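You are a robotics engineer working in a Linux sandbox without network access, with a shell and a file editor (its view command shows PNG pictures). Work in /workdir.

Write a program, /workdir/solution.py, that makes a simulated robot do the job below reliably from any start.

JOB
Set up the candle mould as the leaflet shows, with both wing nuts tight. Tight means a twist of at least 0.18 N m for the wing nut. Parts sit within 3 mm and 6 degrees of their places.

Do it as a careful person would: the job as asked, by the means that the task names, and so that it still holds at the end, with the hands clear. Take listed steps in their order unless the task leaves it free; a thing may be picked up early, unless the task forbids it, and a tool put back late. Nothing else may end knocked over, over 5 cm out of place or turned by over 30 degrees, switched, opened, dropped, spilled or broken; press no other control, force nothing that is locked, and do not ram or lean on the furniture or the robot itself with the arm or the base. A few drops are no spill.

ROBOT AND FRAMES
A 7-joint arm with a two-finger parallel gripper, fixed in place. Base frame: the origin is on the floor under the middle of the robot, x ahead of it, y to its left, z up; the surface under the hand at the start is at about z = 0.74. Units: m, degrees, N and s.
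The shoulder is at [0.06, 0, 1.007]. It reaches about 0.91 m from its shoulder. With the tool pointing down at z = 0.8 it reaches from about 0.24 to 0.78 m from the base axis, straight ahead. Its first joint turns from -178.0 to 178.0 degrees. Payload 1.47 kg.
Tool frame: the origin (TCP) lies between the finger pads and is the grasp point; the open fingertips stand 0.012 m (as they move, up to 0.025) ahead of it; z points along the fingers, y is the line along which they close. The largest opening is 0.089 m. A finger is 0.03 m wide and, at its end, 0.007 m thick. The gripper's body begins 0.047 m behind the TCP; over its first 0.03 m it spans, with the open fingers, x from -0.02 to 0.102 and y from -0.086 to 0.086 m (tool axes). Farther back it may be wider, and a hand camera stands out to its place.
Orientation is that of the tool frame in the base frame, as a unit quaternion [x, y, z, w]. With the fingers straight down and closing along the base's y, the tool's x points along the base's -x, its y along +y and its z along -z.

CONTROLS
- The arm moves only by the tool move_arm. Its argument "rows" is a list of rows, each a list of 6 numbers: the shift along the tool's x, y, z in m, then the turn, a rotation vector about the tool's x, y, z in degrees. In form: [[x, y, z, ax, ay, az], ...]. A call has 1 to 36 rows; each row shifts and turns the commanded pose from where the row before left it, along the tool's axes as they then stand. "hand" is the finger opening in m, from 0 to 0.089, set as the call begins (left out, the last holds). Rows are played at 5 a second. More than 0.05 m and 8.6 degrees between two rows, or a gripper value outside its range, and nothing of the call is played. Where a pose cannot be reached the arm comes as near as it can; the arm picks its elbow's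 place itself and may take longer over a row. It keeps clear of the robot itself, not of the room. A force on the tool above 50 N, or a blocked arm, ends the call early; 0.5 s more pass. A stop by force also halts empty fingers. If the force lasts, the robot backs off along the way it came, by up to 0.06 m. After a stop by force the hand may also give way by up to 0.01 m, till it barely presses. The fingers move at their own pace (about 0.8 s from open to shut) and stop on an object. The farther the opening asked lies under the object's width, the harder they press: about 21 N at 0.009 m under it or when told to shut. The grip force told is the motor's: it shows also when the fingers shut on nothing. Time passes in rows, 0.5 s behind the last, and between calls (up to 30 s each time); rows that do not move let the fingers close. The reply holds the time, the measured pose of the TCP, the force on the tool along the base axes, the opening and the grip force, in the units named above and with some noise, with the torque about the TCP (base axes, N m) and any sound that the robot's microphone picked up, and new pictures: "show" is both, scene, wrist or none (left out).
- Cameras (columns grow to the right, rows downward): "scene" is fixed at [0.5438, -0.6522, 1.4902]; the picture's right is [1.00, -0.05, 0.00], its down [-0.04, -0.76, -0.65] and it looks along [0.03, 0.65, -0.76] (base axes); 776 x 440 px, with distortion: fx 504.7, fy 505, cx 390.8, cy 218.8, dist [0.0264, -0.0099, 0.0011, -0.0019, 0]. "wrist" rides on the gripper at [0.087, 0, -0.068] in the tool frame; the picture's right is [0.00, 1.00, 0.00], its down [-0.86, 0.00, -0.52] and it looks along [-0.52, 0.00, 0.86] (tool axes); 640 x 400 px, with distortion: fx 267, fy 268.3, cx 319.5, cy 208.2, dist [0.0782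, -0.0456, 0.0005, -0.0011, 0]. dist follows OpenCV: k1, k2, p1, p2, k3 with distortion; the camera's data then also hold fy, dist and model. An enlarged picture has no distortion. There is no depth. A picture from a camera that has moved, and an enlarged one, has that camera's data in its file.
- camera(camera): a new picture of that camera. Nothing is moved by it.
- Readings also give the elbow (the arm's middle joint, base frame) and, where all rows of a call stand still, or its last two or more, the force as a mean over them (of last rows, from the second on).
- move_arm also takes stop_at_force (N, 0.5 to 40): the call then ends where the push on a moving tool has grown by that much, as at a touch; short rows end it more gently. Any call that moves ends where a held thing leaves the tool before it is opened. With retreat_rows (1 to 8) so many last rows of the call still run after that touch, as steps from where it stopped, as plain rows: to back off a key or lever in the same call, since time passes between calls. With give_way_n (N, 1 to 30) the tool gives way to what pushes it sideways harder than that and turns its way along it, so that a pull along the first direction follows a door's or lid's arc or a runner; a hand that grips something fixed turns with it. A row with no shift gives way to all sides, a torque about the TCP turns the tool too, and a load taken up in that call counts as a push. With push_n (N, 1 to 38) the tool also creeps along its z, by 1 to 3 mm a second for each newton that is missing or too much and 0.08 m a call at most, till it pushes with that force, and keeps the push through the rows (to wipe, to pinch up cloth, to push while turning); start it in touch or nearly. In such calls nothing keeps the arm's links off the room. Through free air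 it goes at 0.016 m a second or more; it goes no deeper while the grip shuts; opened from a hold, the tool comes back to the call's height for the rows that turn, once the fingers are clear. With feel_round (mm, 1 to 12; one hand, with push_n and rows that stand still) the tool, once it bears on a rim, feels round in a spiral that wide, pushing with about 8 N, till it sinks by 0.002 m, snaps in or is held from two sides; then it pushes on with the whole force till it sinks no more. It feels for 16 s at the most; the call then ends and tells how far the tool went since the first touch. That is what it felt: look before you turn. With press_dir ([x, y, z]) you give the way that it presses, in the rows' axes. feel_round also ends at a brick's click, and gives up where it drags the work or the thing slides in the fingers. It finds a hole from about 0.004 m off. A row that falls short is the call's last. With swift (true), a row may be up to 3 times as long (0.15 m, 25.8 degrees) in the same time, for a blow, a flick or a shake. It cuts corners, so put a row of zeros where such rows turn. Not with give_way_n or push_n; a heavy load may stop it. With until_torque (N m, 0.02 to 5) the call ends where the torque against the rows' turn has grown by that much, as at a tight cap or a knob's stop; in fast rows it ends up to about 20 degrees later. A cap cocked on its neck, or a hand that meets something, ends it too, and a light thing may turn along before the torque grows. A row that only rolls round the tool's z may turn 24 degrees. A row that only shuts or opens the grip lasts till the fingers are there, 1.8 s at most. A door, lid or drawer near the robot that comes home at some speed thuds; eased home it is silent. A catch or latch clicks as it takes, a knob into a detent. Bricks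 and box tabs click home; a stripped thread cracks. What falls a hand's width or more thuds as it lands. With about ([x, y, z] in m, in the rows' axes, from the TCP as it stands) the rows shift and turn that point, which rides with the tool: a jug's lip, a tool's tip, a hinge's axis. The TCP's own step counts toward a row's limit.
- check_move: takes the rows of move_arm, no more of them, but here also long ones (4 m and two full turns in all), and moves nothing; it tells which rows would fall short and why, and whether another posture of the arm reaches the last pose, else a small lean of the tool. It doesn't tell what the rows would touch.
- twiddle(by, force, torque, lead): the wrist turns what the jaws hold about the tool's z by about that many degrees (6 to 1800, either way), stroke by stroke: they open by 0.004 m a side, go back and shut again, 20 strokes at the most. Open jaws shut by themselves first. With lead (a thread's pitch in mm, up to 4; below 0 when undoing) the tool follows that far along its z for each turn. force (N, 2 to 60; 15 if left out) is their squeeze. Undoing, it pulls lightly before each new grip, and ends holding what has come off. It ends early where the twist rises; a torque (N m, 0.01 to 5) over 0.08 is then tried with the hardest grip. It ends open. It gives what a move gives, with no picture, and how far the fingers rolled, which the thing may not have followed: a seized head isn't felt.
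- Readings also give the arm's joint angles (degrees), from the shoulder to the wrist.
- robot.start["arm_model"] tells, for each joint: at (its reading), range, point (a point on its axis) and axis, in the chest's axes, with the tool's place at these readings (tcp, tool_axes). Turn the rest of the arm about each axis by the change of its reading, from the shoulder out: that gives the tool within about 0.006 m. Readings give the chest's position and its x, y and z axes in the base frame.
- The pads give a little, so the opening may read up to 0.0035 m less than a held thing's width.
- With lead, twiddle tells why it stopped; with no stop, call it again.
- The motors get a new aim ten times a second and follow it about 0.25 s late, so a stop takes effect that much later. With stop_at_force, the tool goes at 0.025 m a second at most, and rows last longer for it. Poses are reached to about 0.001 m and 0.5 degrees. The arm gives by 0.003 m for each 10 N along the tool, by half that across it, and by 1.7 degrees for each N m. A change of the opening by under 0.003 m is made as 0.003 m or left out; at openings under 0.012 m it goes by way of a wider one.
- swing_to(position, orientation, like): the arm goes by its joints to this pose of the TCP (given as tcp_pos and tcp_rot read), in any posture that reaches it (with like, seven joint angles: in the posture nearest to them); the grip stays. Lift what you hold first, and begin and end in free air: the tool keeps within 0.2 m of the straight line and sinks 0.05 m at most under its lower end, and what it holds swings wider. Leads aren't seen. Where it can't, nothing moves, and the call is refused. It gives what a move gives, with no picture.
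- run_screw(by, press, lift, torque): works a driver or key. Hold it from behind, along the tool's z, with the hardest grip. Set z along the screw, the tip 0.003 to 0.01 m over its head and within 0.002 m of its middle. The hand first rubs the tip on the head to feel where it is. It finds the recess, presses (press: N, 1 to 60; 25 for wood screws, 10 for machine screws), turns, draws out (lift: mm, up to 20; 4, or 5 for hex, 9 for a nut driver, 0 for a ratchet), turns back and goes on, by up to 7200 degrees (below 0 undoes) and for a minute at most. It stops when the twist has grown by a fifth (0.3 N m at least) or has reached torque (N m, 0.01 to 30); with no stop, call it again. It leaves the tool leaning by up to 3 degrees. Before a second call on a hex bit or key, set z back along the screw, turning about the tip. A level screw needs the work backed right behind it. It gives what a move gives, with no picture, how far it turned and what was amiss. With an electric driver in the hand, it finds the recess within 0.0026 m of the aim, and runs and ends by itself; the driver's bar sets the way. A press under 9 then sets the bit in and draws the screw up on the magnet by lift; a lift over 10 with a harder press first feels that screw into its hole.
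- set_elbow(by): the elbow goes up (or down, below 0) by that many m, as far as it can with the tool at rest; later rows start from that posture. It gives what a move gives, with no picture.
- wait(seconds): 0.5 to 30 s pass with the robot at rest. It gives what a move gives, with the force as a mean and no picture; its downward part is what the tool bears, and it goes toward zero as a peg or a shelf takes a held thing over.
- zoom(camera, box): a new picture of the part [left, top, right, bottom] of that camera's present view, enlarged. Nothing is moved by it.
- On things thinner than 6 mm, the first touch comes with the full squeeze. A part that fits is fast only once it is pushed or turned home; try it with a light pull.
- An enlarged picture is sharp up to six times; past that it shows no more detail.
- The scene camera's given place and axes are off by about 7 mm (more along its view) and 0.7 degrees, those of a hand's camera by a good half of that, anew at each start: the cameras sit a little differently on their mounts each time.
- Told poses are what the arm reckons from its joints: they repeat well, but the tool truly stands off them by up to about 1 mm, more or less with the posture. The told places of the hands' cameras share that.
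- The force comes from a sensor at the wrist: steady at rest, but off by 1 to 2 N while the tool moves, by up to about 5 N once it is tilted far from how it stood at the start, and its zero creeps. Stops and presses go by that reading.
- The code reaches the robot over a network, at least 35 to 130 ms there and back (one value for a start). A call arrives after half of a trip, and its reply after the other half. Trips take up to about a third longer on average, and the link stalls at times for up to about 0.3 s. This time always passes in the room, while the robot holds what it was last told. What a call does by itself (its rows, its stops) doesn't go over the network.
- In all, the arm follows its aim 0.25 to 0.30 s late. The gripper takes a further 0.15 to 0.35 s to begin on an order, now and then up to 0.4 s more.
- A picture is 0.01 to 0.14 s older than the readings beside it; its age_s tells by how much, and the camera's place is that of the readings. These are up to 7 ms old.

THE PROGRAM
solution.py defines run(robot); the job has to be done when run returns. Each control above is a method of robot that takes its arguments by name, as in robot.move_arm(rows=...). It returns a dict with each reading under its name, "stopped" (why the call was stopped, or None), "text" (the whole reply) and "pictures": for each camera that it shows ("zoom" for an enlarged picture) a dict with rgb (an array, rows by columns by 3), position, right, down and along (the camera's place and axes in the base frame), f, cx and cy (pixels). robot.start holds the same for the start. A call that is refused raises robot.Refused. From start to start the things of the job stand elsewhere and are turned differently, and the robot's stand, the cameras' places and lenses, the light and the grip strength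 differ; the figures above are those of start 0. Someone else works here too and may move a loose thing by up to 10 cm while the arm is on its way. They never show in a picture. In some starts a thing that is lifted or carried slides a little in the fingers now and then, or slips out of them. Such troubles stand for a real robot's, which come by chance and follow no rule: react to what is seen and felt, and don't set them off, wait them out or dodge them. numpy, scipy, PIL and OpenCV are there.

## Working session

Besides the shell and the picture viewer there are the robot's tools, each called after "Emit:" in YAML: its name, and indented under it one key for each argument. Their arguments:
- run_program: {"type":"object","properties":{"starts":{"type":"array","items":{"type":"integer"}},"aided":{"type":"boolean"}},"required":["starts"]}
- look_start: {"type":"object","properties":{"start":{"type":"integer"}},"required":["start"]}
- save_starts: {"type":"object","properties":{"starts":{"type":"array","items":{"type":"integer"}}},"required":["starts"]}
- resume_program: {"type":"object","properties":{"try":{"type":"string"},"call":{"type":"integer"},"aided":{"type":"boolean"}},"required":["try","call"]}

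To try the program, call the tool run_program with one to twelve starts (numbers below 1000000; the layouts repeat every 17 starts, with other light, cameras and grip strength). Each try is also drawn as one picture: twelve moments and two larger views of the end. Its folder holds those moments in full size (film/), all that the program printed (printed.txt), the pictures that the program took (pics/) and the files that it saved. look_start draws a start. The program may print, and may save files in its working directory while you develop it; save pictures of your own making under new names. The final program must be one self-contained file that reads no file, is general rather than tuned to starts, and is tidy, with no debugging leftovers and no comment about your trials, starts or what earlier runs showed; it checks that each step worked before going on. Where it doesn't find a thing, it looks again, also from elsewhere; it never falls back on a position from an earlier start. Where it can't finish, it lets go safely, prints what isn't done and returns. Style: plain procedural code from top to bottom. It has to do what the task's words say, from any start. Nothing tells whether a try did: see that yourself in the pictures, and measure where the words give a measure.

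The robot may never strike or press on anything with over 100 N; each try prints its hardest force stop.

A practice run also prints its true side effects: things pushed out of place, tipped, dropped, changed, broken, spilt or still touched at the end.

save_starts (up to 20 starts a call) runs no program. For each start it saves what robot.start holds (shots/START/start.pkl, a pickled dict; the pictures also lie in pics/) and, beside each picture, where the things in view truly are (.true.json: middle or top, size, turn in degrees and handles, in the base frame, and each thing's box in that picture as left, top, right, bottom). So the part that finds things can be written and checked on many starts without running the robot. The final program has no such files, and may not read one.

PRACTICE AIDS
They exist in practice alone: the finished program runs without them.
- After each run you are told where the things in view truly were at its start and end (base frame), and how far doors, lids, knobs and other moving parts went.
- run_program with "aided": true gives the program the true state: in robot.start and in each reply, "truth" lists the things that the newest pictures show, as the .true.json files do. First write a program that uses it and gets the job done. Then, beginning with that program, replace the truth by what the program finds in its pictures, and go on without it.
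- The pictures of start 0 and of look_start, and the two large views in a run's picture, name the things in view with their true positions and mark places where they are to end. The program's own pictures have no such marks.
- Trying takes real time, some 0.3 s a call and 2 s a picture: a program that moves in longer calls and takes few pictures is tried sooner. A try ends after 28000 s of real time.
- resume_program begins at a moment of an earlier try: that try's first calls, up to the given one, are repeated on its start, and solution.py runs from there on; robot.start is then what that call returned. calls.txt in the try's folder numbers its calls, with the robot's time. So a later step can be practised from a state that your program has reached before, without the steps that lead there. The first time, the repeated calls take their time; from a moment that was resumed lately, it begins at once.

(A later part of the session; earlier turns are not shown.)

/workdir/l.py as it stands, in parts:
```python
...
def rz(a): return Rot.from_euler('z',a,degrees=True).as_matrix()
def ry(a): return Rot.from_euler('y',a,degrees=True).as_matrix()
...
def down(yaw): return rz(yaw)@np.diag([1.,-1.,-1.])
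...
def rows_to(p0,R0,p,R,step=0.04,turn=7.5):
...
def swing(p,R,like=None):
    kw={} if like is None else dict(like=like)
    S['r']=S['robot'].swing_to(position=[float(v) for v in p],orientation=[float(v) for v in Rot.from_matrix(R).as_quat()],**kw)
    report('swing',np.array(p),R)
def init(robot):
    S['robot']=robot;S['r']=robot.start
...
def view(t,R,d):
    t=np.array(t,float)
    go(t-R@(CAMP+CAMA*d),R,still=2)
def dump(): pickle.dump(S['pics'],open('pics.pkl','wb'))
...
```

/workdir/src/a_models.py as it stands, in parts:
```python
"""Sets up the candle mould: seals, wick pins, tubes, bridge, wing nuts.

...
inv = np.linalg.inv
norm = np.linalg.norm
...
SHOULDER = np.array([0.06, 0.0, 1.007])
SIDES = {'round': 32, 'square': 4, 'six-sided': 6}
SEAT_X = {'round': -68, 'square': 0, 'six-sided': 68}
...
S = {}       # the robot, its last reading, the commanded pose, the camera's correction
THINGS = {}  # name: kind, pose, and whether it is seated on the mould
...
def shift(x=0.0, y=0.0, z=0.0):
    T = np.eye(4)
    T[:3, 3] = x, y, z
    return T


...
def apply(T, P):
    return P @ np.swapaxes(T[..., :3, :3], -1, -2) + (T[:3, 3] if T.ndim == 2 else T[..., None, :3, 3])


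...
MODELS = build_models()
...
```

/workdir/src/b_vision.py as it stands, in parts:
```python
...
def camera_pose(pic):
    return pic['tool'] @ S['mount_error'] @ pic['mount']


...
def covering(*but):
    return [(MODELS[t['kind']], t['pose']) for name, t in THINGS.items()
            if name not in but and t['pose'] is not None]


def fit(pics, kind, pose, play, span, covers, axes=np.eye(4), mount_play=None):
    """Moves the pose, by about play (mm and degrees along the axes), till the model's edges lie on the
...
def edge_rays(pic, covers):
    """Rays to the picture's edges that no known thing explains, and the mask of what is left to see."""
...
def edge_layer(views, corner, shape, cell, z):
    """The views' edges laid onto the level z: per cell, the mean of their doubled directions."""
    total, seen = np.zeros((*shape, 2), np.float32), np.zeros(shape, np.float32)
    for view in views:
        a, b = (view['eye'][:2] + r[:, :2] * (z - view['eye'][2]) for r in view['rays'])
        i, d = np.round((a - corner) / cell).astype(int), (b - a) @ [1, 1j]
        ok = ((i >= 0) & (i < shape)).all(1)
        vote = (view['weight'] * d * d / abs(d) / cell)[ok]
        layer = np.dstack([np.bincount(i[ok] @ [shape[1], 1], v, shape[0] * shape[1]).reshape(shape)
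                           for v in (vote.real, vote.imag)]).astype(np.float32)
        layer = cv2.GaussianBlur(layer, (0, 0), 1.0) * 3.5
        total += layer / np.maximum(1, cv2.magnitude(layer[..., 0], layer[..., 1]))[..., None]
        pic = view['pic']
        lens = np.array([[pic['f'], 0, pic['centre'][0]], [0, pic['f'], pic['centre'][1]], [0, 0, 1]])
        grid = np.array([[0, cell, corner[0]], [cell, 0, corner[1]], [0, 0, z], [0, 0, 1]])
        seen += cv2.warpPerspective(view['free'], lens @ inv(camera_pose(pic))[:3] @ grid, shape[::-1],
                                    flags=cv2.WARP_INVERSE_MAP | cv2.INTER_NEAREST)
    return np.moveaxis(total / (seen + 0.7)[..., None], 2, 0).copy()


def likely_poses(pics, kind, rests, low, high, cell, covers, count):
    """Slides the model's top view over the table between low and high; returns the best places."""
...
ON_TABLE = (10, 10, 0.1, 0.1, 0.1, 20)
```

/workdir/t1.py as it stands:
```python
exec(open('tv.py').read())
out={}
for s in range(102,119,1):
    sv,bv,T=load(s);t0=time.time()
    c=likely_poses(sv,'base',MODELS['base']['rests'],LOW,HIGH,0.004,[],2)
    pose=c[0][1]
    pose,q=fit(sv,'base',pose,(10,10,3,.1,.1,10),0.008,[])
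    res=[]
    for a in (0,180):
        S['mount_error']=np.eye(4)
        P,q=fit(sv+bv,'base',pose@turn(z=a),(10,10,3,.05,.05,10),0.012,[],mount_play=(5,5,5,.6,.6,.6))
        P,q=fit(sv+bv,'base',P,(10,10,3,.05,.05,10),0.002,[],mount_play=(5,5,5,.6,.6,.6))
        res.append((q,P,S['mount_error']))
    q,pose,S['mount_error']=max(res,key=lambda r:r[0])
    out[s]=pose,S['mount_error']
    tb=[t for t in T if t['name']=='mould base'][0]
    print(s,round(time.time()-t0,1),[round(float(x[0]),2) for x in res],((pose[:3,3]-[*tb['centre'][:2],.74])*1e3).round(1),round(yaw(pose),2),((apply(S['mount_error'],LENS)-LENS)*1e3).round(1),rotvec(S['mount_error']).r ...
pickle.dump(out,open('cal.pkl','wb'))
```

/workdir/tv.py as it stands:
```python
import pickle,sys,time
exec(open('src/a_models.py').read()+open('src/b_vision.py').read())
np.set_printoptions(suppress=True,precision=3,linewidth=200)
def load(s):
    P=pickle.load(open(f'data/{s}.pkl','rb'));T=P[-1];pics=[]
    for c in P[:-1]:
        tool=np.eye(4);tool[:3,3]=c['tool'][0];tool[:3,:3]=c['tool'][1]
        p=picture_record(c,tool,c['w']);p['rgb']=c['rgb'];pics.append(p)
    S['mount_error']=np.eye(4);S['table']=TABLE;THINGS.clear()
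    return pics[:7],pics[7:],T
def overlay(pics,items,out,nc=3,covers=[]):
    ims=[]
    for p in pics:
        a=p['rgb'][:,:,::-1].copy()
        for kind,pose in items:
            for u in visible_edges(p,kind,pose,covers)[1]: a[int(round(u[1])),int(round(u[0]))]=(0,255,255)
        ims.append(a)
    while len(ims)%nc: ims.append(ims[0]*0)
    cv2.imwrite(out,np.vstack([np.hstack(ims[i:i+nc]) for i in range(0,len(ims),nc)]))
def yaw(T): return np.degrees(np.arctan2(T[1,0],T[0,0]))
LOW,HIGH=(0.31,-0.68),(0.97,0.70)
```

View /workdir/m.png

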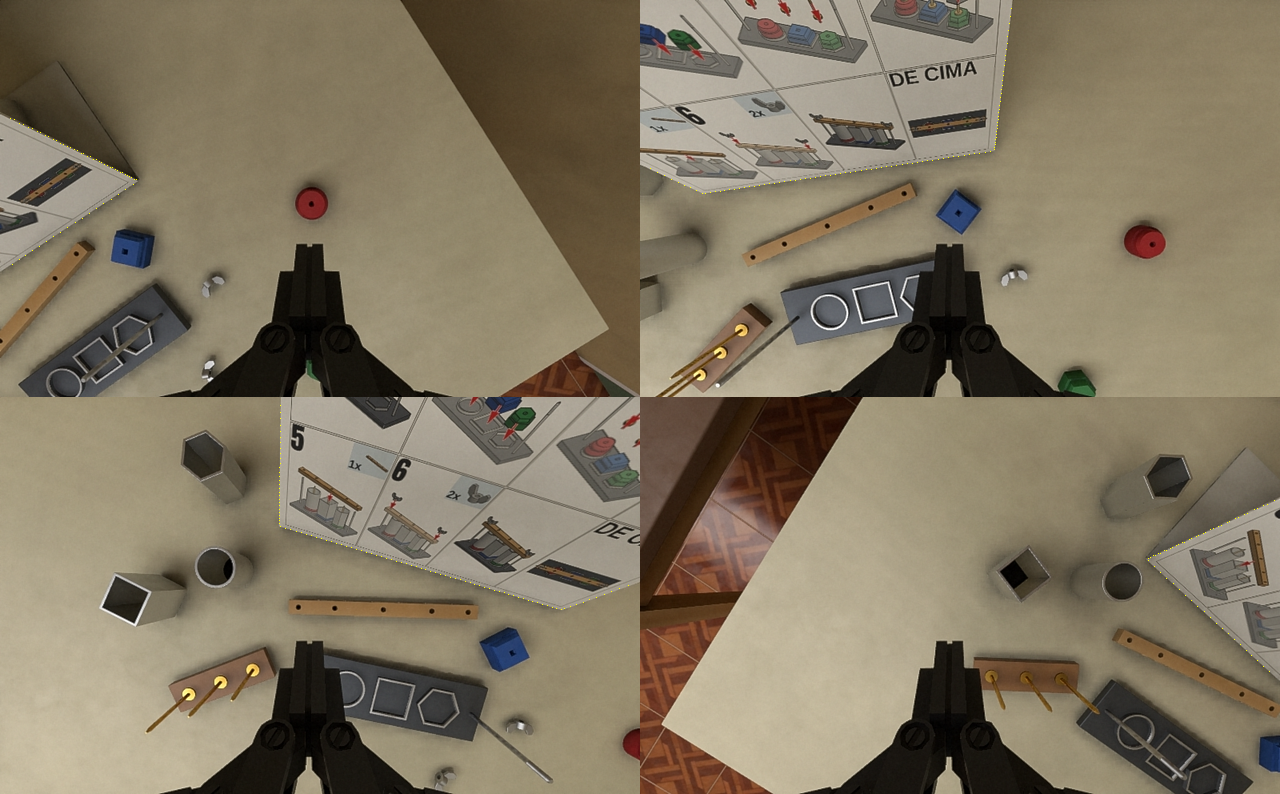

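```bash
cd /workdir; cat > t3.py <<'E'
exec(open('tv.py').read())
cal=pickle.load(open('cal.pkl','rb'))
def cands(pics,kind,rests,cell,n):
    cov=covering()
    out=[]
    for sc,pose in likely_poses(pics,kind,rests,LOW,HIGH,cell,cov,n):
        P,q=fit(pics,kind,pose,ON_TABLE,0.005,cov)
        out.append((q,float(sc),P))
    return sorted(out,key=lambda r:-r[0])
def tn(k): return {'leaflet':'leaflet','block':'pin block','bridge':'wick bridge','nut':'wing nut'}.get(k,k.replace('tube','mould tube'))
for s in map(int,sys.argv[1:]):
    sv,bv,T=load(s);base,S['mount_error']=cal[s]
    THINGS['base']=dict(kind='base',pose=base)
    t0=time.time();line=[]
    for name in ['leaflet','block','bridge']+[f'{a} {b}' for b in('tube','seal') for a in ('square','six-sided','round')]+['nut 1','nut 2']:
        kind='nut' if 'nut' in name else name
        c=cands(sv,kind,MODELS[kind]['rests'][:1],0.004 if kind=='leaflet' else 0.002,4)
        q,sc,P=c[0];THINGS[name]=dict(kind=kind,pose=P)
        mid=apply(P,MODELS[kind]['middle']) if kind!='leaflet' else apply(P,np.array([0.096,0,0]))
        e=min(norm(mid[:2]-t['centre'][:2]) for t in T if t['name']==tn(kind))
        other=[x for x in c if norm(x[2][:3,3]-P[:3,3])>0.02]
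        line.append(f"{name[:2]}{name[-2:]} {q:.2f}/{sc:.2f}"+(f"({other[0][0]:.2f}/{other[0][1]:.2f})" if other else '')+f" {e*1e3:.0f}"+('!!!' if e>0.004 else ''))
        if kind=='block':
            for i in (-1,0,1): THINGS[f'pin {i}']=dict(kind='pin',pose=P@shift(0.05*i,0,0.004))
    print(s,round(time.time()-t0),' | '.join(line),flush=True)
E
python3 t3.py 102 104 106 108 110 112 114 116 118 > o1.txt & python3 t3.py 103 105 107 109 111 113 115 117 > o2.txt; wait; cat o1.txt o2.txt
```

```text
102 11 leet 0.09/0.97(0.08/1.01) 479!!! | blck 0.73/0.64(0.28/0.41) 1 | brge 0.86/0.51(0.51/0.40) 1 | sqbe 0.72/0.57(0.25/0.25) 1 | sibe 0.62/0.55(0.30/0.41) 1 | robe 0.57/0.53(0.20/0.26) 0 | sqal 0.56/0.42(0.26/0.30) 0 | sial 0.53/0.48(0.38/0.43) 1 | roal 0.64/0.58(0.15/0.25) 0 | nu 1 0.28/0.31(0.22/0.32) 391!!! | nu 2 0.22/0.32(0.21/0.35) 328!!!
104 10 leet 0.15/2.23(0.13/2.24) 208!!! | blck 0.72/0.65(0.51/0.43) 1 | brge 0.35/0.24(0.21/0.24) 213!!! | sqbe 0.68/0.53(0.40/0.27) 1 | sibe 0.69/0.44(0.39/0.43) 2 | robe 0.66/0.55(0.28/0.21) 2 | sqal 0.61/0.49(0.39/0.25) 1 | sial 0.62/0.39(0.45/0.48) 3 | roal 0.70/0.61(0.24/0.23) 1 | nu 1 0.45/0.29(0.21/0.29) 1 | nu 2 0.22/0.31(0.21/0.29) 13!!!
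106 10 leet 0.19/1.97(0.17/1.95) 225!!! | blck 0.80/0.51(0.36/0.34) 2 | brge 0.83/0.44(0.48/0.36) 2 | sqbe 0.65/0.54(0.21/0.28) 1 | sibe 0.27/0.42(0.25/0.22) 228!!! | robe 0.36/0.30(0.18/0.20) 493!!! | sqal 0.55/0.44(0.29/0.22) 1 | sial 0.58/0.44(0.18/0.18) 2 | roal 0.21/0.21(0.20/0.23) 417!!! | nu 1 0.26/0.29(0.24/0.30) 362!!! | nu 2 0.24/0.30(0.21/0.29) 189!!!
108 11 leet 0.12/1.78(0.12/1.74) 207!!! | blck 0.81/0.65(0.53/0.41) 1 | brge 0.84/0.53(0.50/0.41) 1 | sqbe 0.62/0.42(0.30/0.27) 1 | sibe 0.30/0.30(0.19/0.27) 222!!! | robe 0.32/0.24(0.25/0.30) 555!!! | sqal 0.55/0.42(0.36/0.20) 1 | sial 0.54/0.36(0.23/0.14) 0 | roal 0.24/0.16(0.20/0.17) 566!!! | nu 1 0.26/0.28(0.21/0.27) 8!!! | nu 2 0.21/0.27(0.17/0.26) 415!!!
110 11 leet 0.17/1.64(0.15/1.71) 400!!! | blck 0.82/0.49(0.64/0.46) 1 | brge 0.90/0.54(0.61/0.43) 0 | sqbe 0.71/0.44(0.31/0.27) 0 | sibe 0.70/0.55(0.51/0.37) 0 | robe 0.76/0.47(0.17/0.22) 0 | sqal 0.60/0.53(0.31/0.33) 1 | sial 0.62/0.54(0.41/0.49) 1 | roal 0.67/0.67(0.26/0.24) 1 | nu 1 0.25/0.29(0.23/0.32) 166!!! | nu 2 0.23/0.32(0.21/0.31) 471!!!
112 10 leet 0.16/2.29(0.15/2.33) 364!!! | blck 0.85/0.66(0.58/0.40) 1 | brge 0.91/0.59(0.58/0.44) 1 | sqbe 0.56/0.50(0.27/0.31) 1 | sibe 0.58/0.49(0.38/0.45) 2 | robe 0.65/0.58(0.23/0.26) 0 | sqal 0.58/0.45(0.31/0.33) 0 | sial 0.65/0.52(0.43/0.48) 0 | roal 0.70/0.63(0.19/0.22) 1 | nu 1 0.43/0.29(0.27/0.30) 1 | nu 2 0.55/0.27(0.27/0.30) 0
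114 11 leet 0.19/1.91(0.17/1.81) 404!!! | blck 0.71/0.57(0.61/0.40) 1 | brge 0.91/0.55(0.59/0.42) 1 | sqbe 0.73/0.47(0.27/0.29) 1 | sibe 0.64/0.53(0.31/0.43) 1 | robe 0.63/0.57(0.30/0.25) 2 | sqal 0.66/0.48(0.32/0.30) 1 | sial 0.62/0.50(0.43/0.48) 1 | roal 0.68/0.64(0.13/0.23) 1 | nu 1 0.18/0.41(0.15/0.36) 312!!! | nu 2 0.18/0.34(0.14/0.35) 324!!!
116 11 leet 0.19/1.96(0.19/2.05) 335!!! | blck 0.67/0.59(0.39/0.40) 1 | brge 0.87/0.53(0.53/0.43) 1 | sqbe 0.60/0.48(0.32/0.25) 1 | sibe 0.57/0.59(0.26/0.39) 1 | robe 0.62/0.53(0.20/0.25) 1 | sqal 0.59/0.47(0.30/0.30) 1 | sial 0.56/0.40(0.41/0.43) 2 | roal 0.62/0.56(0.18/0.20) 1 | nu 1 0.43/0.28(0.20/0.28) 2 | nu 2 0.24/0.26(0.20/0.28) 927!!!
118 9 leet 0.17/2.13(0.15/2.19) 392!!! | blck 0.75/0.61(0.53/0.44) 2 | brge 0.86/0.51(0.51/0.39) 2 | sqbe 0.71/0.52(0.24/0.27) 2 | sibe 0.54/0.50(0.27/0.36) 1 | robe 0.54/0.50(0.24/0.23) 2 | sqal 0.56/0.44(0.29/0.30) 1 | sial 0.56/0.37(0.38/0.43) 1 | roal 0.66/0.58(0.23/0.21) 1 | nu 1 0.22/0.27(0.17/0.29) 169!!! | nu 2 0.23/0.27(0.17/0.29) 369!!!
103 11 leet 0.16/2.44(0.15/2.35) 383!!! | blck 0.85/0.66(0.47/0.54) 0 | brge 0.90/0.57(0.55/0.45) 1 | sqbe 0.64/0.54(0.34/0.31) 1 | sibe 0.65/0.52(0.29/0.44) 0 | robe 0.59/0.57(0.20/0.24) 0 | sqal 0.64/0.53(0.29/0.32) 1 | sial 0.57/0.53(0.40/0.45) 1 | roal 0.65/0.60(0.32/0.23) 0 | nu 1 0.24/0.29(0.22/0.29) 452!!! | nu 2 0.22/0.29(0.19/0.28) 330!!!
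105 11 leet 0.23/2.22(0.15/2.22) 390!!! | blck 0.83/0.69(0.55/0.43) 1 | brge 0.87/0.55(0.48/0.42) 0 | sqbe 0.64/0.53(0.33/0.33) 1 | sibe 0.66/0.53(0.38/0.43) 0 | robe 0.67/0.56(0.25/0.24) 1 | sqal 0.58/0.47(0.32/0.31) 1 | sial 0.57/0.52(0.46/0.42) 0 | roal 0.68/0.54(0.32/0.23) 0 | nu 1 0.27/0.31(0.23/0.30) 258!!! | nu 2 0.23/0.30(0.22/0.35) 698!!!
107 11 leet 0.12/2.19(0.12/2.20) 232!!! | blck 0.88/0.70(0.55/0.47) 1 | brge 0.39/0.20(0.30/0.20) 964!!! | sqbe 0.59/0.51(0.27/0.22) 1 | sibe 0.32/0.42(0.19/0.20) 257!!! | robe 0.31/0.23(0.20/0.20) 121!!! | sqal 0.55/0.46(0.45/0.21) 2 | sial 0.60/0.46(0.42/0.22) 2 | roal 0.63/0.28(0.35/0.21) 2 | nu 1 0.44/0.27(0.16/0.29) 1 | nu 2 0.32/0.30(0.26/0.26) 12!!!
109 11 leet 0.16/1.77(0.14/1.81) 247!!! | blck 0.75/0.70(0.53/0.45) 0 | brge 0.69/0.37(0.43/0.30) 2 | sqbe 0.54/0.48(0.27/0.26) 1 | sibe 0.54/0.52(0.23/0.35) 1 | robe 0.46/0.47(0.22/0.23) 2 | sqal 0.29/0.22(0.27/0.22) 196!!! | sial 0.52/0.45(0.37/0.32) 1 | roal 0.61/0.40(0.18/0.18) 1 | nu 1 0.26/0.25(0.23/0.26) 270!!! | nu 2 0.17/0.24(0.15/0.24) 10!!!
111 11 leet 0.09/2.05(0.08/2.07) 212!!! | blck 0.75/0.66(0.52/0.42) 1 | brge 0.81/0.27(0.47/0.25) 1 | sqbe 0.72/0.54(0.28/0.29) 1 | sibe 0.61/0.45(0.30/0.34) 1 | robe 0.53/0.46(0.36/0.21) 1 | sqal 0.56/0.50(0.25/0.31) 1 | sial 0.39/0.44(0.25/0.16) 254!!! | roal 0.22/0.18(0.18/0.18) 1071!!! | nu 1 0.26/0.28(0.18/0.32) 606!!! | nu 2 0.25/0.25(0.19/0.24) 142!!!
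113 11 leet 0.12/2.15(0.12/2.15) 149!!! | blck 0.86/0.71(0.58/0.45) 1 | brge 0.30/0.19(0.28/0.19) 619!!! | sqbe 0.64/0.50(0.29/0.26) 1 | sibe 0.45/0.40(0.38/0.31) 1 | robe 0.53/0.42(0.38/0.31) 0 | sqal 0.60/0.23(0.31/0.30) 0 | sial 0.64/0.47(0.40/0.46) 1 | roal 0.67/0.61(0.27/0.22) 0 | nu 1 0.51/0.27(0.51/0.30) 0 | nu 2 0.51/0.30(0.26/0.29) 1
115 11 leet 0.20/2.17(0.20/2.20) 244!!! | blck 0.70/0.65(0.46/0.45) 1 | brge 0.23/0.25(0.21/0.26) 356!!! | sqbe 0.54/0.45(0.31/0.20) 1 | sibe 0.26/0.38(0.23/0.22) 180!!! | robe 0.29/0.20(0.17/0.25) 669!!! | sqal 0.54/0.48(0.31/0.22) 1 | sial 0.55/0.46(0.26/0.17) 1 | roal 0.22/0.20(0.18/0.18) 714!!! | nu 1 0.21/0.32(0.15/0.32) 99!!! | nu 2 0.42/0.26(0.30/0.25) 1
117 12 leet 0.18/2.34(0.09/2.36) 263!!! | blck 0.79/0.63(0.54/0.42) 0 | brge 0.28/0.25(0.26/0.27) 187!!! | sqbe 0.69/0.51(0.28/0.24) 1 | sibe 0.38/0.45(0.20/0.17) 259!!! | robe 0.20/0.20(0.17/0.18) 567!!! | sqal 0.53/0.47(0.27/0.28) 0 | sial 0.52/0.45(0.37/0.43) 1 | roal 0.61/0.56(0.19/0.18) 1 | nu 1 0.48/0.29(0.27/0.26) 1 | nu 2 0.27/0.26(0.21/0.29) 91!!!
```

```bash
cd /workdir; python3 - <<'E'
s=open('src/b_vision.py').read()
old=s[s.index("        layer = cv2.GaussianBlur(layer"):s.index("    return np.moveaxis(total")]
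new='''        layer = cv2.GaussianBlur(layer, (0, 0), 1.0) * 3.5
        pic = view['pic']
        lens = np.array([[pic['f'], 0, pic['centre'][0]], [0, pic['f'], pic['centre'][1]], [0, 0, 1]])
        grid = np.array([[0, cell, corner[0]], [cell, 0, corner[1]], [0, 0, z], [0, 0, 1]])
        free = cv2.warpPerspective(view['free'], lens @ inv(camera_pose(pic))[:3] @ grid, shape[::-1],
                                   flags=cv2.WARP_INVERSE_MAP | cv2.INTER_NEAREST)
        total += layer * (free / np.maximum(1, norm(layer, axis=2)))[..., None]
        seen += free
'''
open('src/b_vision.py','w').write(s.replace(old,new))
E
python3 t3.py 102 104 106 108 110 112 114 116 118 > o1.txt & python3 t3.py 103 105 107 109 111 113 115 117 > o2.txt; wait; cat o1.txt o2.txt
```

```text
102 12 leet 0.94/0.65 1 | blck 0.80/0.70(0.49/0.46) 1 | brge 0.86/0.51(0.51/0.40) 1 | sqbe 0.72/0.56(0.24/0.31) 1 | sibe 0.62/0.54(0.30/0.41) 1 | robe 0.57/0.53(0.24/0.22) 0 | sqal 0.59/0.47(0.26/0.30) 1 | sial 0.53/0.47(0.38/0.43) 1 | roal 0.64/0.58(0.18/0.18) 0 | nu 1 0.38/0.24(0.28/0.24) 0 | nu 2 0.28/0.24(0.22/0.26) 883!!!
104 12 leet 0.74/0.66 10!!! | blck 0.72/0.63(0.51/0.43) 1 | brge 0.93/0.58(0.56/0.45) 1 | sqbe 0.68/0.52(0.32/0.30) 1 | sibe 0.69/0.43(0.39/0.43) 2 | robe 0.66/0.55(0.23/0.25) 2 | sqal 0.61/0.49(0.32/0.36) 1 | sial 0.66/0.53(0.44/0.51) 2 | roal 0.69/0.65 1 | nu 1 0.57/0.29(0.45/0.29) 1 | nu 2 0.45/0.29(0.16/0.25) 1
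106 12 leet 0.93/0.70 3 | blck 0.73/0.67(0.45/0.40) 2 | brge 0.84/0.50(0.49/0.40) 2 | sqbe 0.65/0.53(0.23/0.28) 1 | sibe 0.46/0.51(0.28/0.41) 2 | robe 0.61/0.53(0.36/0.30) 1 | sqal 0.55/0.44(0.23/0.28) 1 | sial 0.58/0.44(0.37/0.41) 2 | roal 0.64/0.56(0.21/0.17) 1 | nu 1 0.38/0.23(0.22/0.23) 2 | nu 2 0.22/0.23(0.17/0.22) 347!!!
108 12 leet 0.93/0.64(0.41/0.62) 1 | blck 0.81/0.64(0.53/0.40) 1 | brge 0.84/0.52(0.50/0.40) 1 | sqbe 0.62/0.42(0.30/0.26) 1 | sibe 0.58/0.48(0.28/0.31) 0 | robe 0.56/0.42(0.32/0.24) 0 | sqal 0.58/0.51(0.26/0.25) 1 | sial 0.58/0.43(0.37/0.44) 0 | roal 0.62/0.59(0.21/0.15) 1 | nu 1 0.26/0.28(0.20/0.24) 8!!! | nu 2 0.22/0.21(0.20/0.24) 7!!!
110 13 leet 0.95/0.67 1 | blck 0.81/0.63(0.62/0.44) 1 | brge 0.90/0.54(0.58/0.42) 0 | sqbe 0.71/0.44(0.42/0.26) 0 | sibe 0.70/0.55(0.51/0.36) 0 | robe 0.76/0.46(0.17/0.22) 0 | sqal 0.60/0.53(0.31/0.33) 1 | sial 0.62/0.54(0.41/0.49) 1 | roal 0.67/0.66(0.18/0.19) 1 | nu 1 0.19/0.25(0.18/0.26) 431!!! | nu 2 0.51/0.22(0.22/0.22) 1
112 11 leet 0.94/0.71(0.55/0.62) 1 | blck 0.85/0.69(0.53/0.44) 1 | brge 0.91/0.59(0.58/0.44) 1 | sqbe 0.56/0.50(0.29/0.26) 1 | sibe 0.58/0.47(0.38/0.45) 2 | robe 0.65/0.58(0.21/0.25) 0 | sqal 0.58/0.47(0.30/0.34) 0 | sial 0.65/0.52(0.45/0.49) 0 | roal 0.71/0.64(0.16/0.20) 0 | nu 1 0.58/0.28(0.39/0.24) 0 | nu 2 0.39/0.24(0.19/0.24) 0
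114 12 leet 0.78/0.61(0.34/0.63) 9!!! | blck 0.72/0.62(0.41/0.40) 1 | brge 0.92/0.57(0.60/0.42) 1 | sqbe 0.74/0.56(0.27/0.32) 1 | sibe 0.64/0.53(0.31/0.42) 1 | robe 0.63/0.56(0.30/0.25) 2 | sqal 0.65/0.53(0.32/0.30) 1 | sial 0.62/0.50(0.43/0.48) 1 | roal 0.68/0.64 1 | nu 1 0.43/0.26(0.26/0.25) 1 | nu 2 0.26/0.25(0.18/0.26) 10!!!
116 12 leet 0.94/0.69(0.48/0.61) 2 | blck 0.67/0.61(0.42/0.39) 1 | brge 0.87/0.53(0.54/0.43) 1 | sqbe 0.59/0.52(0.32/0.25) 1 | sibe 0.57/0.58(0.26/0.39) 1 | robe 0.62/0.53(0.19/0.22) 1 | sqal 0.63/0.49(0.27/0.32) 1 | sial 0.57/0.48(0.39/0.46) 2 | roal 0.65/0.61(0.31/0.19) 1 | nu 1 0.41/0.28(0.28/0.25) 2 | nu 2 0.28/0.25(0.24/0.26) 965!!!
118 8 leet 0.93/0.71(0.36/0.59) 1 | blck 0.77/0.67(0.51/0.43) 2 | brge 0.86/0.53(0.48/0.40) 1 | sqbe 0.71/0.51(0.24/0.27) 2 | sibe 0.54/0.49(0.27/0.36) 1 | robe 0.54/0.50(0.20/0.22) 2 | sqal 0.56/0.44(0.28/0.29) 1 | sial 0.56/0.50(0.38/0.43) 1 | roal 0.67/0.57(0.24/0.15) 1 | nu 1 0.19/0.23(0.19/0.22) 371!!! | nu 2 0.37/0.22(0.19/0.22) 2
103 11 leet 0.95/0.69 0 | blck 0.84/0.67(0.54/0.47) 0 | brge 0.90/0.56(0.55/0.44) 1 | sqbe 0.63/0.54(0.34/0.31) 1 | sibe 0.65/0.51(0.29/0.44) 0 | robe 0.59/0.57(0.20/0.24) 0 | sqal 0.63/0.52(0.28/0.30) 1 | sial 0.57/0.53(0.39/0.46) 1 | roal 0.64/0.61(0.18/0.19) 0 | nu 1 0.29/0.27(0.23/0.26) 8!!! | nu 2 0.23/0.26(0.20/0.26) 21!!!
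105 12 leet 0.96/0.70 1 | blck 0.83/0.71(0.54/0.47) 1 | brge 0.89/0.59(0.52/0.44) 0 | sqbe 0.65/0.53(0.33/0.33) 1 | sibe 0.66/0.53(0.38/0.43) 0 | robe 0.67/0.56(0.22/0.23) 1 | sqal 0.58/0.47(0.32/0.31) 1 | sial 0.59/0.52(0.46/0.42) 0 | roal 0.68/0.54(0.23/0.20) 0 | nu 1 0.46/0.30(0.25/0.28) 1 | nu 2 0.25/0.28(0.23/0.30) 400!!!
107 11 leet 0.94/0.67 2 | blck 0.88/0.68(0.47/0.49) 1 | brge 0.87/0.54(0.52/0.41) 2 | sqbe 0.61/0.50(0.35/0.28) 1 | sibe 0.58/0.54(0.31/0.44) 1 | robe 0.55/0.60(0.19/0.21) 2 | sqal 0.55/0.46(0.29/0.27) 2 | sial 0.60/0.45(0.41/0.43) 2 | roal 0.61/0.56(0.18/0.21) 2 | nu 1 0.44/0.27(0.26/0.24) 1 | nu 2 0.26/0.24(0.25/0.25) 918!!!
109 13 leet 0.90/0.63(0.43/0.63) 1 | blck 0.75/0.69(0.53/0.44) 0 | brge 0.74/0.46 2 | sqbe 0.55/0.47(0.21/0.30) 1 | sibe 0.54/0.52(0.24/0.35) 1 | robe 0.45/0.48(0.22/0.20) 1 | sqal 0.55/0.46(0.27/0.27) 1 | sial 0.52/0.45(0.33/0.38) 1 | roal 0.59/0.51(0.18/0.18) 1 | nu 1 0.38/0.22(0.19/0.21) 1 | nu 2 0.21/0.21(0.19/0.21) 666!!!
111 12 leet 0.92/0.70(0.55/0.61) 1 | blck 0.75/0.66(0.52/0.42) 1 | brge 0.86/0.51(0.57/0.41) 0 | sqbe 0.72/0.54(0.28/0.29) 1 | sibe 0.61/0.45(0.23/0.22) 1 | robe 0.53/0.51(0.25/0.23) 1 | sqal 0.56/0.50(0.26/0.27) 1 | sial 0.58/0.47(0.39/0.43) 0 | roal 0.64/0.56(0.22/0.18) 1 | nu 1 0.42/0.24(0.27/0.27) 1 | nu 2 0.44/0.23(0.27/0.27) 1
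113 13 leet 0.95/0.69(0.53/0.61) 1 | blck 0.86/0.70(0.56/0.45) 1 | brge 0.93/0.58(0.56/0.43) 1 | sqbe 0.64/0.50(0.27/0.29) 1 | sibe 0.58/0.50(0.34/0.39) 1 | robe 0.60/0.52(0.38/0.31) 0 | sqal 0.65/0.55(0.31/0.29) 0 | sial 0.64/0.47(0.40/0.45) 1 | roal 0.67/0.60(0.22/0.18) 0 | nu 1 0.51/0.27(0.51/0.30) 0 | nu 2 0.51/0.30(0.29/0.24) 1
115 13 leet 0.94/0.68(0.37/0.61) 1 | blck 0.70/0.65(0.46/0.45) 1 | brge 0.90/0.58(0.58/0.43) 1 | sqbe 0.54/0.45(0.29/0.18) 1 | sibe 0.53/0.50(0.29/0.40) 1 | robe 0.58/0.54(0.29/0.20) 0 | sqal 0.54/0.48(0.28/0.27) 1 | sial 0.55/0.46(0.34/0.42) 1 | roal 0.58/0.56(0.18/0.18) 1 | nu 1 0.46/0.23(0.42/0.26) 2 | nu 2 0.42/0.26(0.21/0.22) 1
117 12 leet 0.94/0.70(0.56/0.62) 1 | blck 0.79/0.62(0.51/0.40) 0 | brge 0.86/0.55(0.52/0.42) 1 | sqbe 0.69/0.51(0.28/0.31) 1 | sibe 0.60/0.53(0.38/0.45) 1 | robe 0.71/0.59(0.17/0.18) 0 | sqal 0.53/0.47(0.27/0.28) 0 | sial 0.52/0.45(0.37/0.42) 1 | roal 0.61/0.56(0.21/0.17) 1 | nu 1 0.48/0.29(0.43/0.24) 1 | nu 2 0.43/0.24(0.18/0.26) 1
```

```bash
cd /workdir; cat >> t3.py <<'E'
    pickle.dump(THINGS,open(f'data/{s}.things','wb'))
E
python3 t3.py 102 104 106 108 110 112 114 116 118 > o1.txt & python3 t3.py 103 105 107 109 111 113 115 117 > o2.txt; wait
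cat > t4.py <<'E'
exec(open('tv.py').read())
cal=pickle.load(open('cal.pkl','rb'))
ims=[]
for s in range(102,119):
    sv,bv,T=load(s);base,S['mount_error']=cal[s]
    THINGS.update({k:v for k,v in pickle.load(open(f'data/{s}.things','rb')).items() if 'nut' not in k})
    cell=0.002;corner=np.array(LOW);shape=tuple(int(n) for n in (np.array(HIGH)-LOW)/cell)
    tot=np.zeros(shape,np.float32);seen=tot.copy()
    for p in sv:
        v=edge_rays(p,covering())
        lens = np.array([[p['f'], 0, p['centre'][0]], [0, p['f'], p['centre'][1]], [0, 0, 1]])
        grid = np.array([[0, cell, corner[0]], [cell, 0, corner[1]], [0, 0, 0.748], [0, 0, 1]])
        H=lens@inv(camera_pose(p))[:3]@grid
        free=cv2.warpPerspective(v['free'],H,shape[::-1],flags=cv2.WARP_INVERSE_MAP|cv2.INTER_NEAREST).astype(np.float32)
        im=cv2.warpPerspective(p['image'],H,shape[::-1],flags=cv2.WARP_INVERSE_MAP|cv2.INTER_LINEAR)
        g=[cv2.Sobel(im,cv2.CV_32F,*d)/8 for d in((1,0),(0,1))]
        z=((g[0]+1j*g[1])**2).sum(2);z=z/(abs(z)+0.03**2)*cv2.erode(free,np.ones((3,3)))
        b=lambda a:cv2.GaussianBlur(a.astype(np.float32),(0,0),4)
        tot+=(b(abs(z))-np.hypot(b(z.real),b(z.imag)));seen+=b(free)
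    m=tot/(seen+0.7);mm=m.copy();res=[]
    for k in range(4):
        i,j=np.unravel_index(mm.argmax(),shape);q=corner+[i*cell,j*cell]
        res.append((round(float(m[i,j]),2),int(1e3*min(norm(q-t['centre'][:2]) for t in T if 'nut' in t['name']))));mm[max(0,i-14):i+15,max(0,j-14):j+15]=0
    print(s,res)
    if s in(102,108,109,118): ims.append(np.clip(m[::-1,::-1]*800,0,255))
cv2.imwrite('m.png',np.vstack([np.hstack(ims[:2]),np.hstack(ims[2:])]))
E
python3 t4.py
```

```text
102 [(0.66, 4), (0.59, 3), (0.46, 893), (0.45, 846)]
103 [(0.63, 4), (0.58, 5), (0.44, 778), (0.44, 820)]
104 [(0.69, 7), (0.62, 2), (0.29, 30), (0.27, 850)]
105 [(0.61, 3), (0.58, 15), (0.52, 721), (0.48, 16)]
106 [(0.6, 13), (0.57, 5), (0.46, 19), (0.31, 759)]
107 [(0.67, 4), (0.62, 7), (0.51, 880), (0.46, 879)]
108 [(0.58, 2), (0.54, 5), (0.38, 405), (0.37, 357)]
109 [(0.65, 5), (0.61, 4), (0.57, 679), (0.54, 689)]
110 [(0.65, 8), (0.62, 3), (0.33, 28), (0.31, 577)]
111 [(0.61, 6), (0.56, 12), (0.46, 24), (0.45, 830)]
112 [(0.63, 3), (0.56, 12), (0.47, 22), (0.3, 670)]
113 [(0.64, 4), (0.63, 5), (0.46, 773), (0.45, 803)]
114 [(0.64, 8), (0.63, 4), (0.38, 420), (0.34, 541)]
115 [(0.64, 2), (0.6, 7), (0.37, 25), (0.28, 28)]
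116 [(0.59, 16), (0.58, 5), (0.5, 920), (0.5, 935)]
117 [(0.59, 4), (0.56, 10), (0.42, 26), (0.35, 26)]
118 [(0.59, 3), (0.53, 9), (0.38, 21), (0.33, 30)][ WARN:0@5.980] global loadsave.cpp:1063 imwrite_ Unsupported depth image for selected encoder is fallbacked to CV_8U.
```

```bash
cd /workdir
cat > exp2.py <<'E'
def run(robot):
    init(robot)
    swing([0.5,0,1.05],down(0),[0,0,0,100,0,78,0])
    rng=np.random.default_rng(1);log=[]
    C={'p':np.array([0.5,0,1.05]),'R':down(0)}
    def mv(p,R=None,still=0,tag='',pre=[],step=0.04,**kw):
        R=C['R'] if R is None else R;p=np.array(p,float);rows=[]
        for q in pre+[p]:
            rows+=rows_to(C['p'],C['R'],q,R,step);C['p']=q;C['R']=R
        S['r']=robot.move_arm(rows=rows+[[0.]*6]*still,**kw)
        q,Q=pose();e=np.r_[(q-p)*1e3,np.degrees(Rot.from_matrix(Q@R.T).as_rotvec())];log.append((tag,e));return e
    for R in (down(90),rz(45)@ry(-70)@down(0)):
        c=np.array([0.6,-0.1,0.98]);mv(c,R)
        for k in range(8):
            t=c+rng.normal(0,0.01,3)
            mv(t+[0,0,0.03],tag='far');mv(t,tag='down');mv(t,still=3,tag='still');mv(t,still=8,tag='still2')
            e=mv(t+[0,0,-0.002],tag='down2')
            t2=t+[0,0,-0.004]-np.r_[e[:2],0]/1e3;e2=mv(t2,tag='corr_cmd');log.append(('corr',np.r_[e2[:2]-e[:2],e2[2:]]))
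            e3=mv(t2+[0,0,-0.008],step=0.004,tag='sink_cmd',stop_at_force=6);log.append(('sink',np.r_[e3[:2]-e[:2],e3[2:]]))
            t=t2+[0,0,-0.008]
            mv(t,pre=[t+r*np.array([np.cos(a),np.sin(a),0]) for r,a in zip(np.linspace(0.003,0.0004,12),np.arange(12)*np.pi/2)],tag='spiral')
            d=rng.normal(0,0.0005,3)*[1,1,0];e0=log[-1][1];e=mv(t+d,tag='tiny');log.append(('tiny_gain',np.r_[((e-e0)[:3]/1e3+d)@d/(d@d),norm_(d)*1e3,0,0,0,0]))
    pickle.dump(log,open('log.pkl','wb'))
norm_=np.linalg.norm
E
cat l.py exp2.py > solution.py
```

```text
(no output)
```

Emit:
run_program:
  starts: [119]
  aided: true

```text
start 119: the program ran to its end; ended at 208 s after 147 calls; force stops 0; side effects: none; picture: runs/017_start119/film.png
truly, at the start (base frame, m): round seal middle [0.644, -0.338, 0.752], turned -49.0 degrees; round mould tube middle [0.863, 0.264, 0.78], turned -135.0 degrees; wick pin middle [0.536, 0.219, 0.797], turned 85.0 degrees; square seal middle [0.481, -0.086, 0.752], turned -27.0 degrees; square mould tube middle [0.599, 0.434, 0.78], turned 152.0 degrees; wick pin middle [0.531, 0.17, 0.797], turned 85.0 degrees; six-sided seal middle [0.705, -0.207, 0.752], turned 88.0 degrees; six-sided mould tube middle [0.673, 0.188, 0.78], turned 22.0 degrees; wick pin middle [0.527, 0.12, 0.797], turned 85.0 degrees; wick bridge middle [0.812, 0.023, 0.747], turned -100.0 degrees; wing nut middle [0.551, -0.304, 0.748], turned 125.0 degrees; wing nut middle [0.514, -0.195, 0.748], turned 124.0 degrees; pin block middle [0.531, 0.17, 0.748], turned -95.0 degrees; mould base middle [0.655, 0.0, 0.81], turned -90.0 degrees
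truly, at the end (base frame, m): round seal middle [0.644, -0.338, 0.752], turned -49.0 degrees; round mould tube middle [0.863, 0.264, 0.78], turned -135.0 degrees; wick pin middle [0.536, 0.219, 0.797], turned 85.0 degrees; square seal middle [0.481, -0.086, 0.752], turned -27.0 degrees; square mould tube middle [0.599, 0.434, 0.78], turned 152.0 degrees; wick pin middle [0.531, 0.17, 0.797], turned 85.0 degrees; six-sided seal middle [0.705, -0.207, 0.752], turned 88.0 degrees; six-sided mould tube middle [0.673, 0.188, 0.78], turned 22.0 degrees; wick pin middle [0.527, 0.12, 0.797], turned 85.0 degrees; wick bridge middle [0.812, 0.023, 0.747], turned -100.0 degrees; wing nut middle [0.551, -0.304, 0.748], turned 125.0 degrees; wing nut middle [0.514, -0.195, 0.748], turned 124.0 degrees; mould base middle [0.655, 0.0, 0.81], turned -90.0 degrees; pin block middle [0.531, 0.17, 0.748], turned -95.0 degrees; leaflet middle [0.998, -0.007, 0.873], turned -85.0 degrees
```

```bash
cd /workdir; python3 - <<'E'
import pickle,numpy as np
np.set_printoptions(suppress=True,precision=2,linewidth=200)
L=pickle.load(open('runs/017_start119/log.pkl','rb'))
for tag in ('far','down','still','still2','down2','corr_cmd','corr','sink_cmd','sink','spiral','tiny'):
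    E=np.array([e for t,e in L if t==tag]);print(tag.ljust(9),E[:8].mean(0),E[:8].std(0),'|',E[8:].mean(0)[:3],E[8:].std(0)[:3])
print(np.array([e[:2] for t,e in L if t=='tiny_gain']).T)
for t,e in L[1:26]: print(t.ljust(9),e)
E
```

```text
far       [-0.21 -0.02  0.1  -0.16 -0.04  0.04] [0.38 0.44 0.45 0.04 0.11 0.07] | [-0.41 -0.22 -0.17] [0.36 0.31 0.28]
down      [-0.21 -0.24  0.12 -0.12  0.04  0.02] [0.23 0.25 0.66 0.04 0.04 0.05] | [ 0.01 -0.38 -0.01] [0.25 0.24 0.19]
still     [-0.08 -0.32  0.15 -0.16  0.    0.  ] [0.19 0.24 0.3  0.   0.   0.  ] | [-0.2  -0.19 -0.14] [0.15 0.33 0.21]
still2    [-0.08 -0.34  0.14 -0.16  0.    0.  ] [0.19 0.25 0.31 0.   0.   0.  ] | [-0.2  -0.21 -0.16] [0.15 0.34 0.21]
down2     [-0.16 -0.2  -0.11 -0.16  0.    0.  ] [0.24 0.32 0.3  0.   0.   0.  ] | [-0.18 -0.32 -0.19] [0.24 0.33 0.2 ]
corr_cmd  [ 0.05 -0.13  0.02 -0.16  0.    0.  ] [0.3  0.37 0.34 0.   0.   0.  ] | [-0.02 -0.16 -0.32] [0.25 0.43 0.28]
corr      [ 0.21  0.06  0.02 -0.16  0.    0.  ] [0.3  0.6  0.34 0.   0.   0.  ] | [ 0.16  0.16 -0.32] [0.3  0.68 0.28]
sink_cmd  [-0.11 -0.12 -0.11 -0.12  0.04  0.  ] [0.37 0.28 0.31 0.04 0.04 0.  ] | [-0.12 -0.17 -0.26] [0.21 0.23 0.31]
sink      [ 0.05  0.08 -0.11 -0.12  0.04  0.  ] [0.41 0.49 0.31 0.04 0.04 0.  ] | [ 0.06  0.14 -0.26] [0.36 0.48 0.31]
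spiral    [-0.24 -0.3   0.02 -0.16  0.    0.  ] [0.36 0.36 0.17 0.   0.   0.  ] | [-0.19 -0.42 -0.25] [0.29 0.2  0.24]
tiny      [-0.05 -0.13  0.07 -0.16  0.    0.  ] [0.36 0.24 0.19 0.   0.   0.  ] | [-0.05 -0.05 -0.29] [0.4  0.32 0.17]
[[ 0.07  0.74  3.59  2.04  0.58  0.59  0.    0.69  2.8   0.    0.    1.82  2.14  0.   -0.    1.34]
 [ 0.79  0.15  0.3   0.66  0.24  1.07  0.62  0.05  0.55  0.62  0.56  0.63  0.48  0.82  0.22  0.54]]
far       [ 0.14  0.38  1.2  -0.16 -0.32  0.  ]
down      [-0.56  0.28 -0.3  -0.16  0.    0.  ]
still     [ 0.24  0.08  0.3  -0.16  0.    0.  ]
still2    [ 0.24  0.08  0.3  -0.16  0.    0.  ]
down2     [ 0.24  0.28  0.1  -0.16  0.    0.  ]
corr_cmd  [ 0.19 -0.73 -0.   -0.16  0.    0.  ]
corr      [-0.06 -1.02 -0.   -0.16  0.    0.  ]
sink_cmd  [-0.01 -0.53 -0.   -0.08  0.08  0.  ]
sink      [-0.26 -0.82 -0.   -0.08  0.08  0.  ]
spiral    [ 0.09  0.37 -0.   -0.16  0.    0.  ]
tiny      [ 0.74  0.01 -0.   -0.16  0.    0.  ]
tiny_gain [0.07 0.79 0.   0.   0.   0.  ]
far       [-0.33 -0.21  0.05 -0.16  0.    0.  ]
down      [-0.33 -0.11 -0.25 -0.08  0.08  0.  ]
still     [-0.23 -0.11  0.15 -0.16  0.    0.  ]
still2    [-0.23 -0.11  0.15 -0.16  0.    0.  ]
down2     [-0.43 -0.21  0.05 -0.16  0.    0.  ]
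corr_cmd  [-0.36  0.38 -0.35 -0.16  0.    0.  ]
corr      [ 0.07  0.59 -0.35 -0.16  0.    0.  ]
sink_cmd  [-0.36  0.28  0.05 -0.08  0.08  0.  ]
sink      [ 0.07  0.49  0.05 -0.08  0.08  0.  ]
spiral    [ 0.04 -0.32  0.25 -0.16  0.    0.  ]
tiny      [-0.01 -0.24  0.35 -0.16  0.    0.  ]
tiny_gain [0.74 0.15 0.   0.   0.   0.  ]
far       [-0.94  0.13 -0.38 -0.16  0.    0.  ]
```

```bash
cd /workdir
python3 - <<'E'
import pickle,cv2,numpy as np
for r in ('008','009','012','013'):
    P=pickle.load(open(f'runs/{r}_start0/pics.pkl','rb'));print(r,[(i,c['tag']) for i,c in enumerate(P)])
P=pickle.load(open('runs/008_start0/pics.pkl','rb'))
ims=[cv2.resize(c['rgb'][:,:,::-1],(640,397)) for c in P if c['tag']!='scene'][:12]
while len(ims)%3: ims.append(ims[0]*0)
cv2.imwrite('m.png',np.vstack([np.hstack(ims[i:i+3]) for i in range(0,len(ims),3)]))
E
grep -n "^raw" runs/008_start0/printed.txt | cut -c1-260 | grep -v stopped | head -12
```

```text
008 [(0, 'held'), (1, 'over'), (2, 'held'), (3, 'scene'), (4, 'scene'), (5, 'held'), (6, 'over'), (7, 'held'), (8, 'over'), (9, 'held'), (10, 'over'), (11, 'held'), (12, 'over')]
009 [(0, 'pre'), (1, 'scene'), (2, 'held'), (3, 'held'), (4, 'over'), (5, 'scene')]
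012 [(0, 'scene'), (1, 'held'), (2, 'scene'), (3, 'held'), (4, 'over'), (5, 'scene'), (6, 'scene')]
013 [(0, 'held'), (1, 'over'), (2, 'scene')]
6:raw [ 0.4805 -0.0856  0.772 ] err [ 0.  -0.1  0.3] [0. 0. 0.] None [-0.2, -0.4, 0.8] 0.0443 20.5 [-7, 13, -4, 137, 2, 28, 13] [ 0.352 14.968]
7:raw [ 0.4805 -0.0857  0.7723] err [0. 0. 0.] [0. 0. 0.] None [-0.2, -0.3, 1.0] 0.0443 21.1 [-7, 13, -4, 137, 2, 28, 13] [ 0.352 14.968]
17:raw [0.6556 0.0009 0.7909] err [ 0.  -0.1  0. ] [ 0.11 -0.    0.  ] None [-4.5, -0.3, 6.8] 0.0443 20.3 [-1, 35, 1, 97, 0, 46, 0] [0.519 0.307]
20:raw [0.6556 0.0008 0.7909] err [-0.1  0.1 -0.1] [-0.11  0.   -0.  ] None [-0.1, 0.0, 0.0] 0.0555 0.2 [0, 35, 1, 97, -1, 46, 0] [0.518 0.316]
31:raw [ 0.7064 -0.2053  0.7718] err [0.3 0.  0.5] [-0.   -0.16  0.49] None [-0.3, -0.1, 2.8] 0.0418 18.2 [-24, 55, 10, 66, -9, 59, -101] [   0.603 -105.668]
32:raw [ 0.7067 -0.2053  0.7723] err [0. 0. 0.] [0. 0. 0.] None [0.7, -0.1, 2.4] 0.0418 18.4 [-24, 55, 10, 66, -9, 59, -101] [   0.603 -105.668]
44:raw [ 0.656  -0.0671  0.797 ] err [-1.   0.1 -0.1] [-0.    0.49 -0.  ] None [0.1, -0.1, 0.1] 0.0555 0.1 [-17, 36, 12, 95, -10, 48, -89] [  0.523 -96.588]
55:raw [0.5315 0.1695 0.8398] err [0. 0. 0.] [ 0.12 -0.01 -0.46] None [0.1, 0.2, 0.2] 0.0047 19.5 [5, 16, 14, 119, -6, 45, 29] [ 0.432 25.274]
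56:raw [0.5315 0.1695 0.8398] err [0. 0. 0.] [0. 0. 0.] None [0.0, 0.1, 0.1] 0.0047 19.4 [5, 16, 14, 119, -6, 45, 29] [ 0.432 25.274]
73:raw [0.655  0.0009 0.8646] err [ 0.3  0.  -0.5] [ 0.   -0.23  0.  ] None [-0.1, 0.1, 3.9] 0.0047 19.3 [-5, 29, 6, 93, -4, 56, 2] [0.529 0.087]
75:raw [0.6553 0.0009 0.8641] err [-0.2  0.   0. ] [0.   0.23 0.  ] None [0.2, -0.1, 0.1] 0.0301 0.0 [-5, 29, 6, 93, -4, 56, 2] [0.53  0.087]
89:raw [0.5262 0.1196 0.84  ] err [ 0.   0.  -0.1] [0.   0.   0.11] None [0.1, 0.2, 0.2] 0.0047 19.4 [3, 12, 11, 124, -3, 43, 22] [ 0.414 19.432]
```

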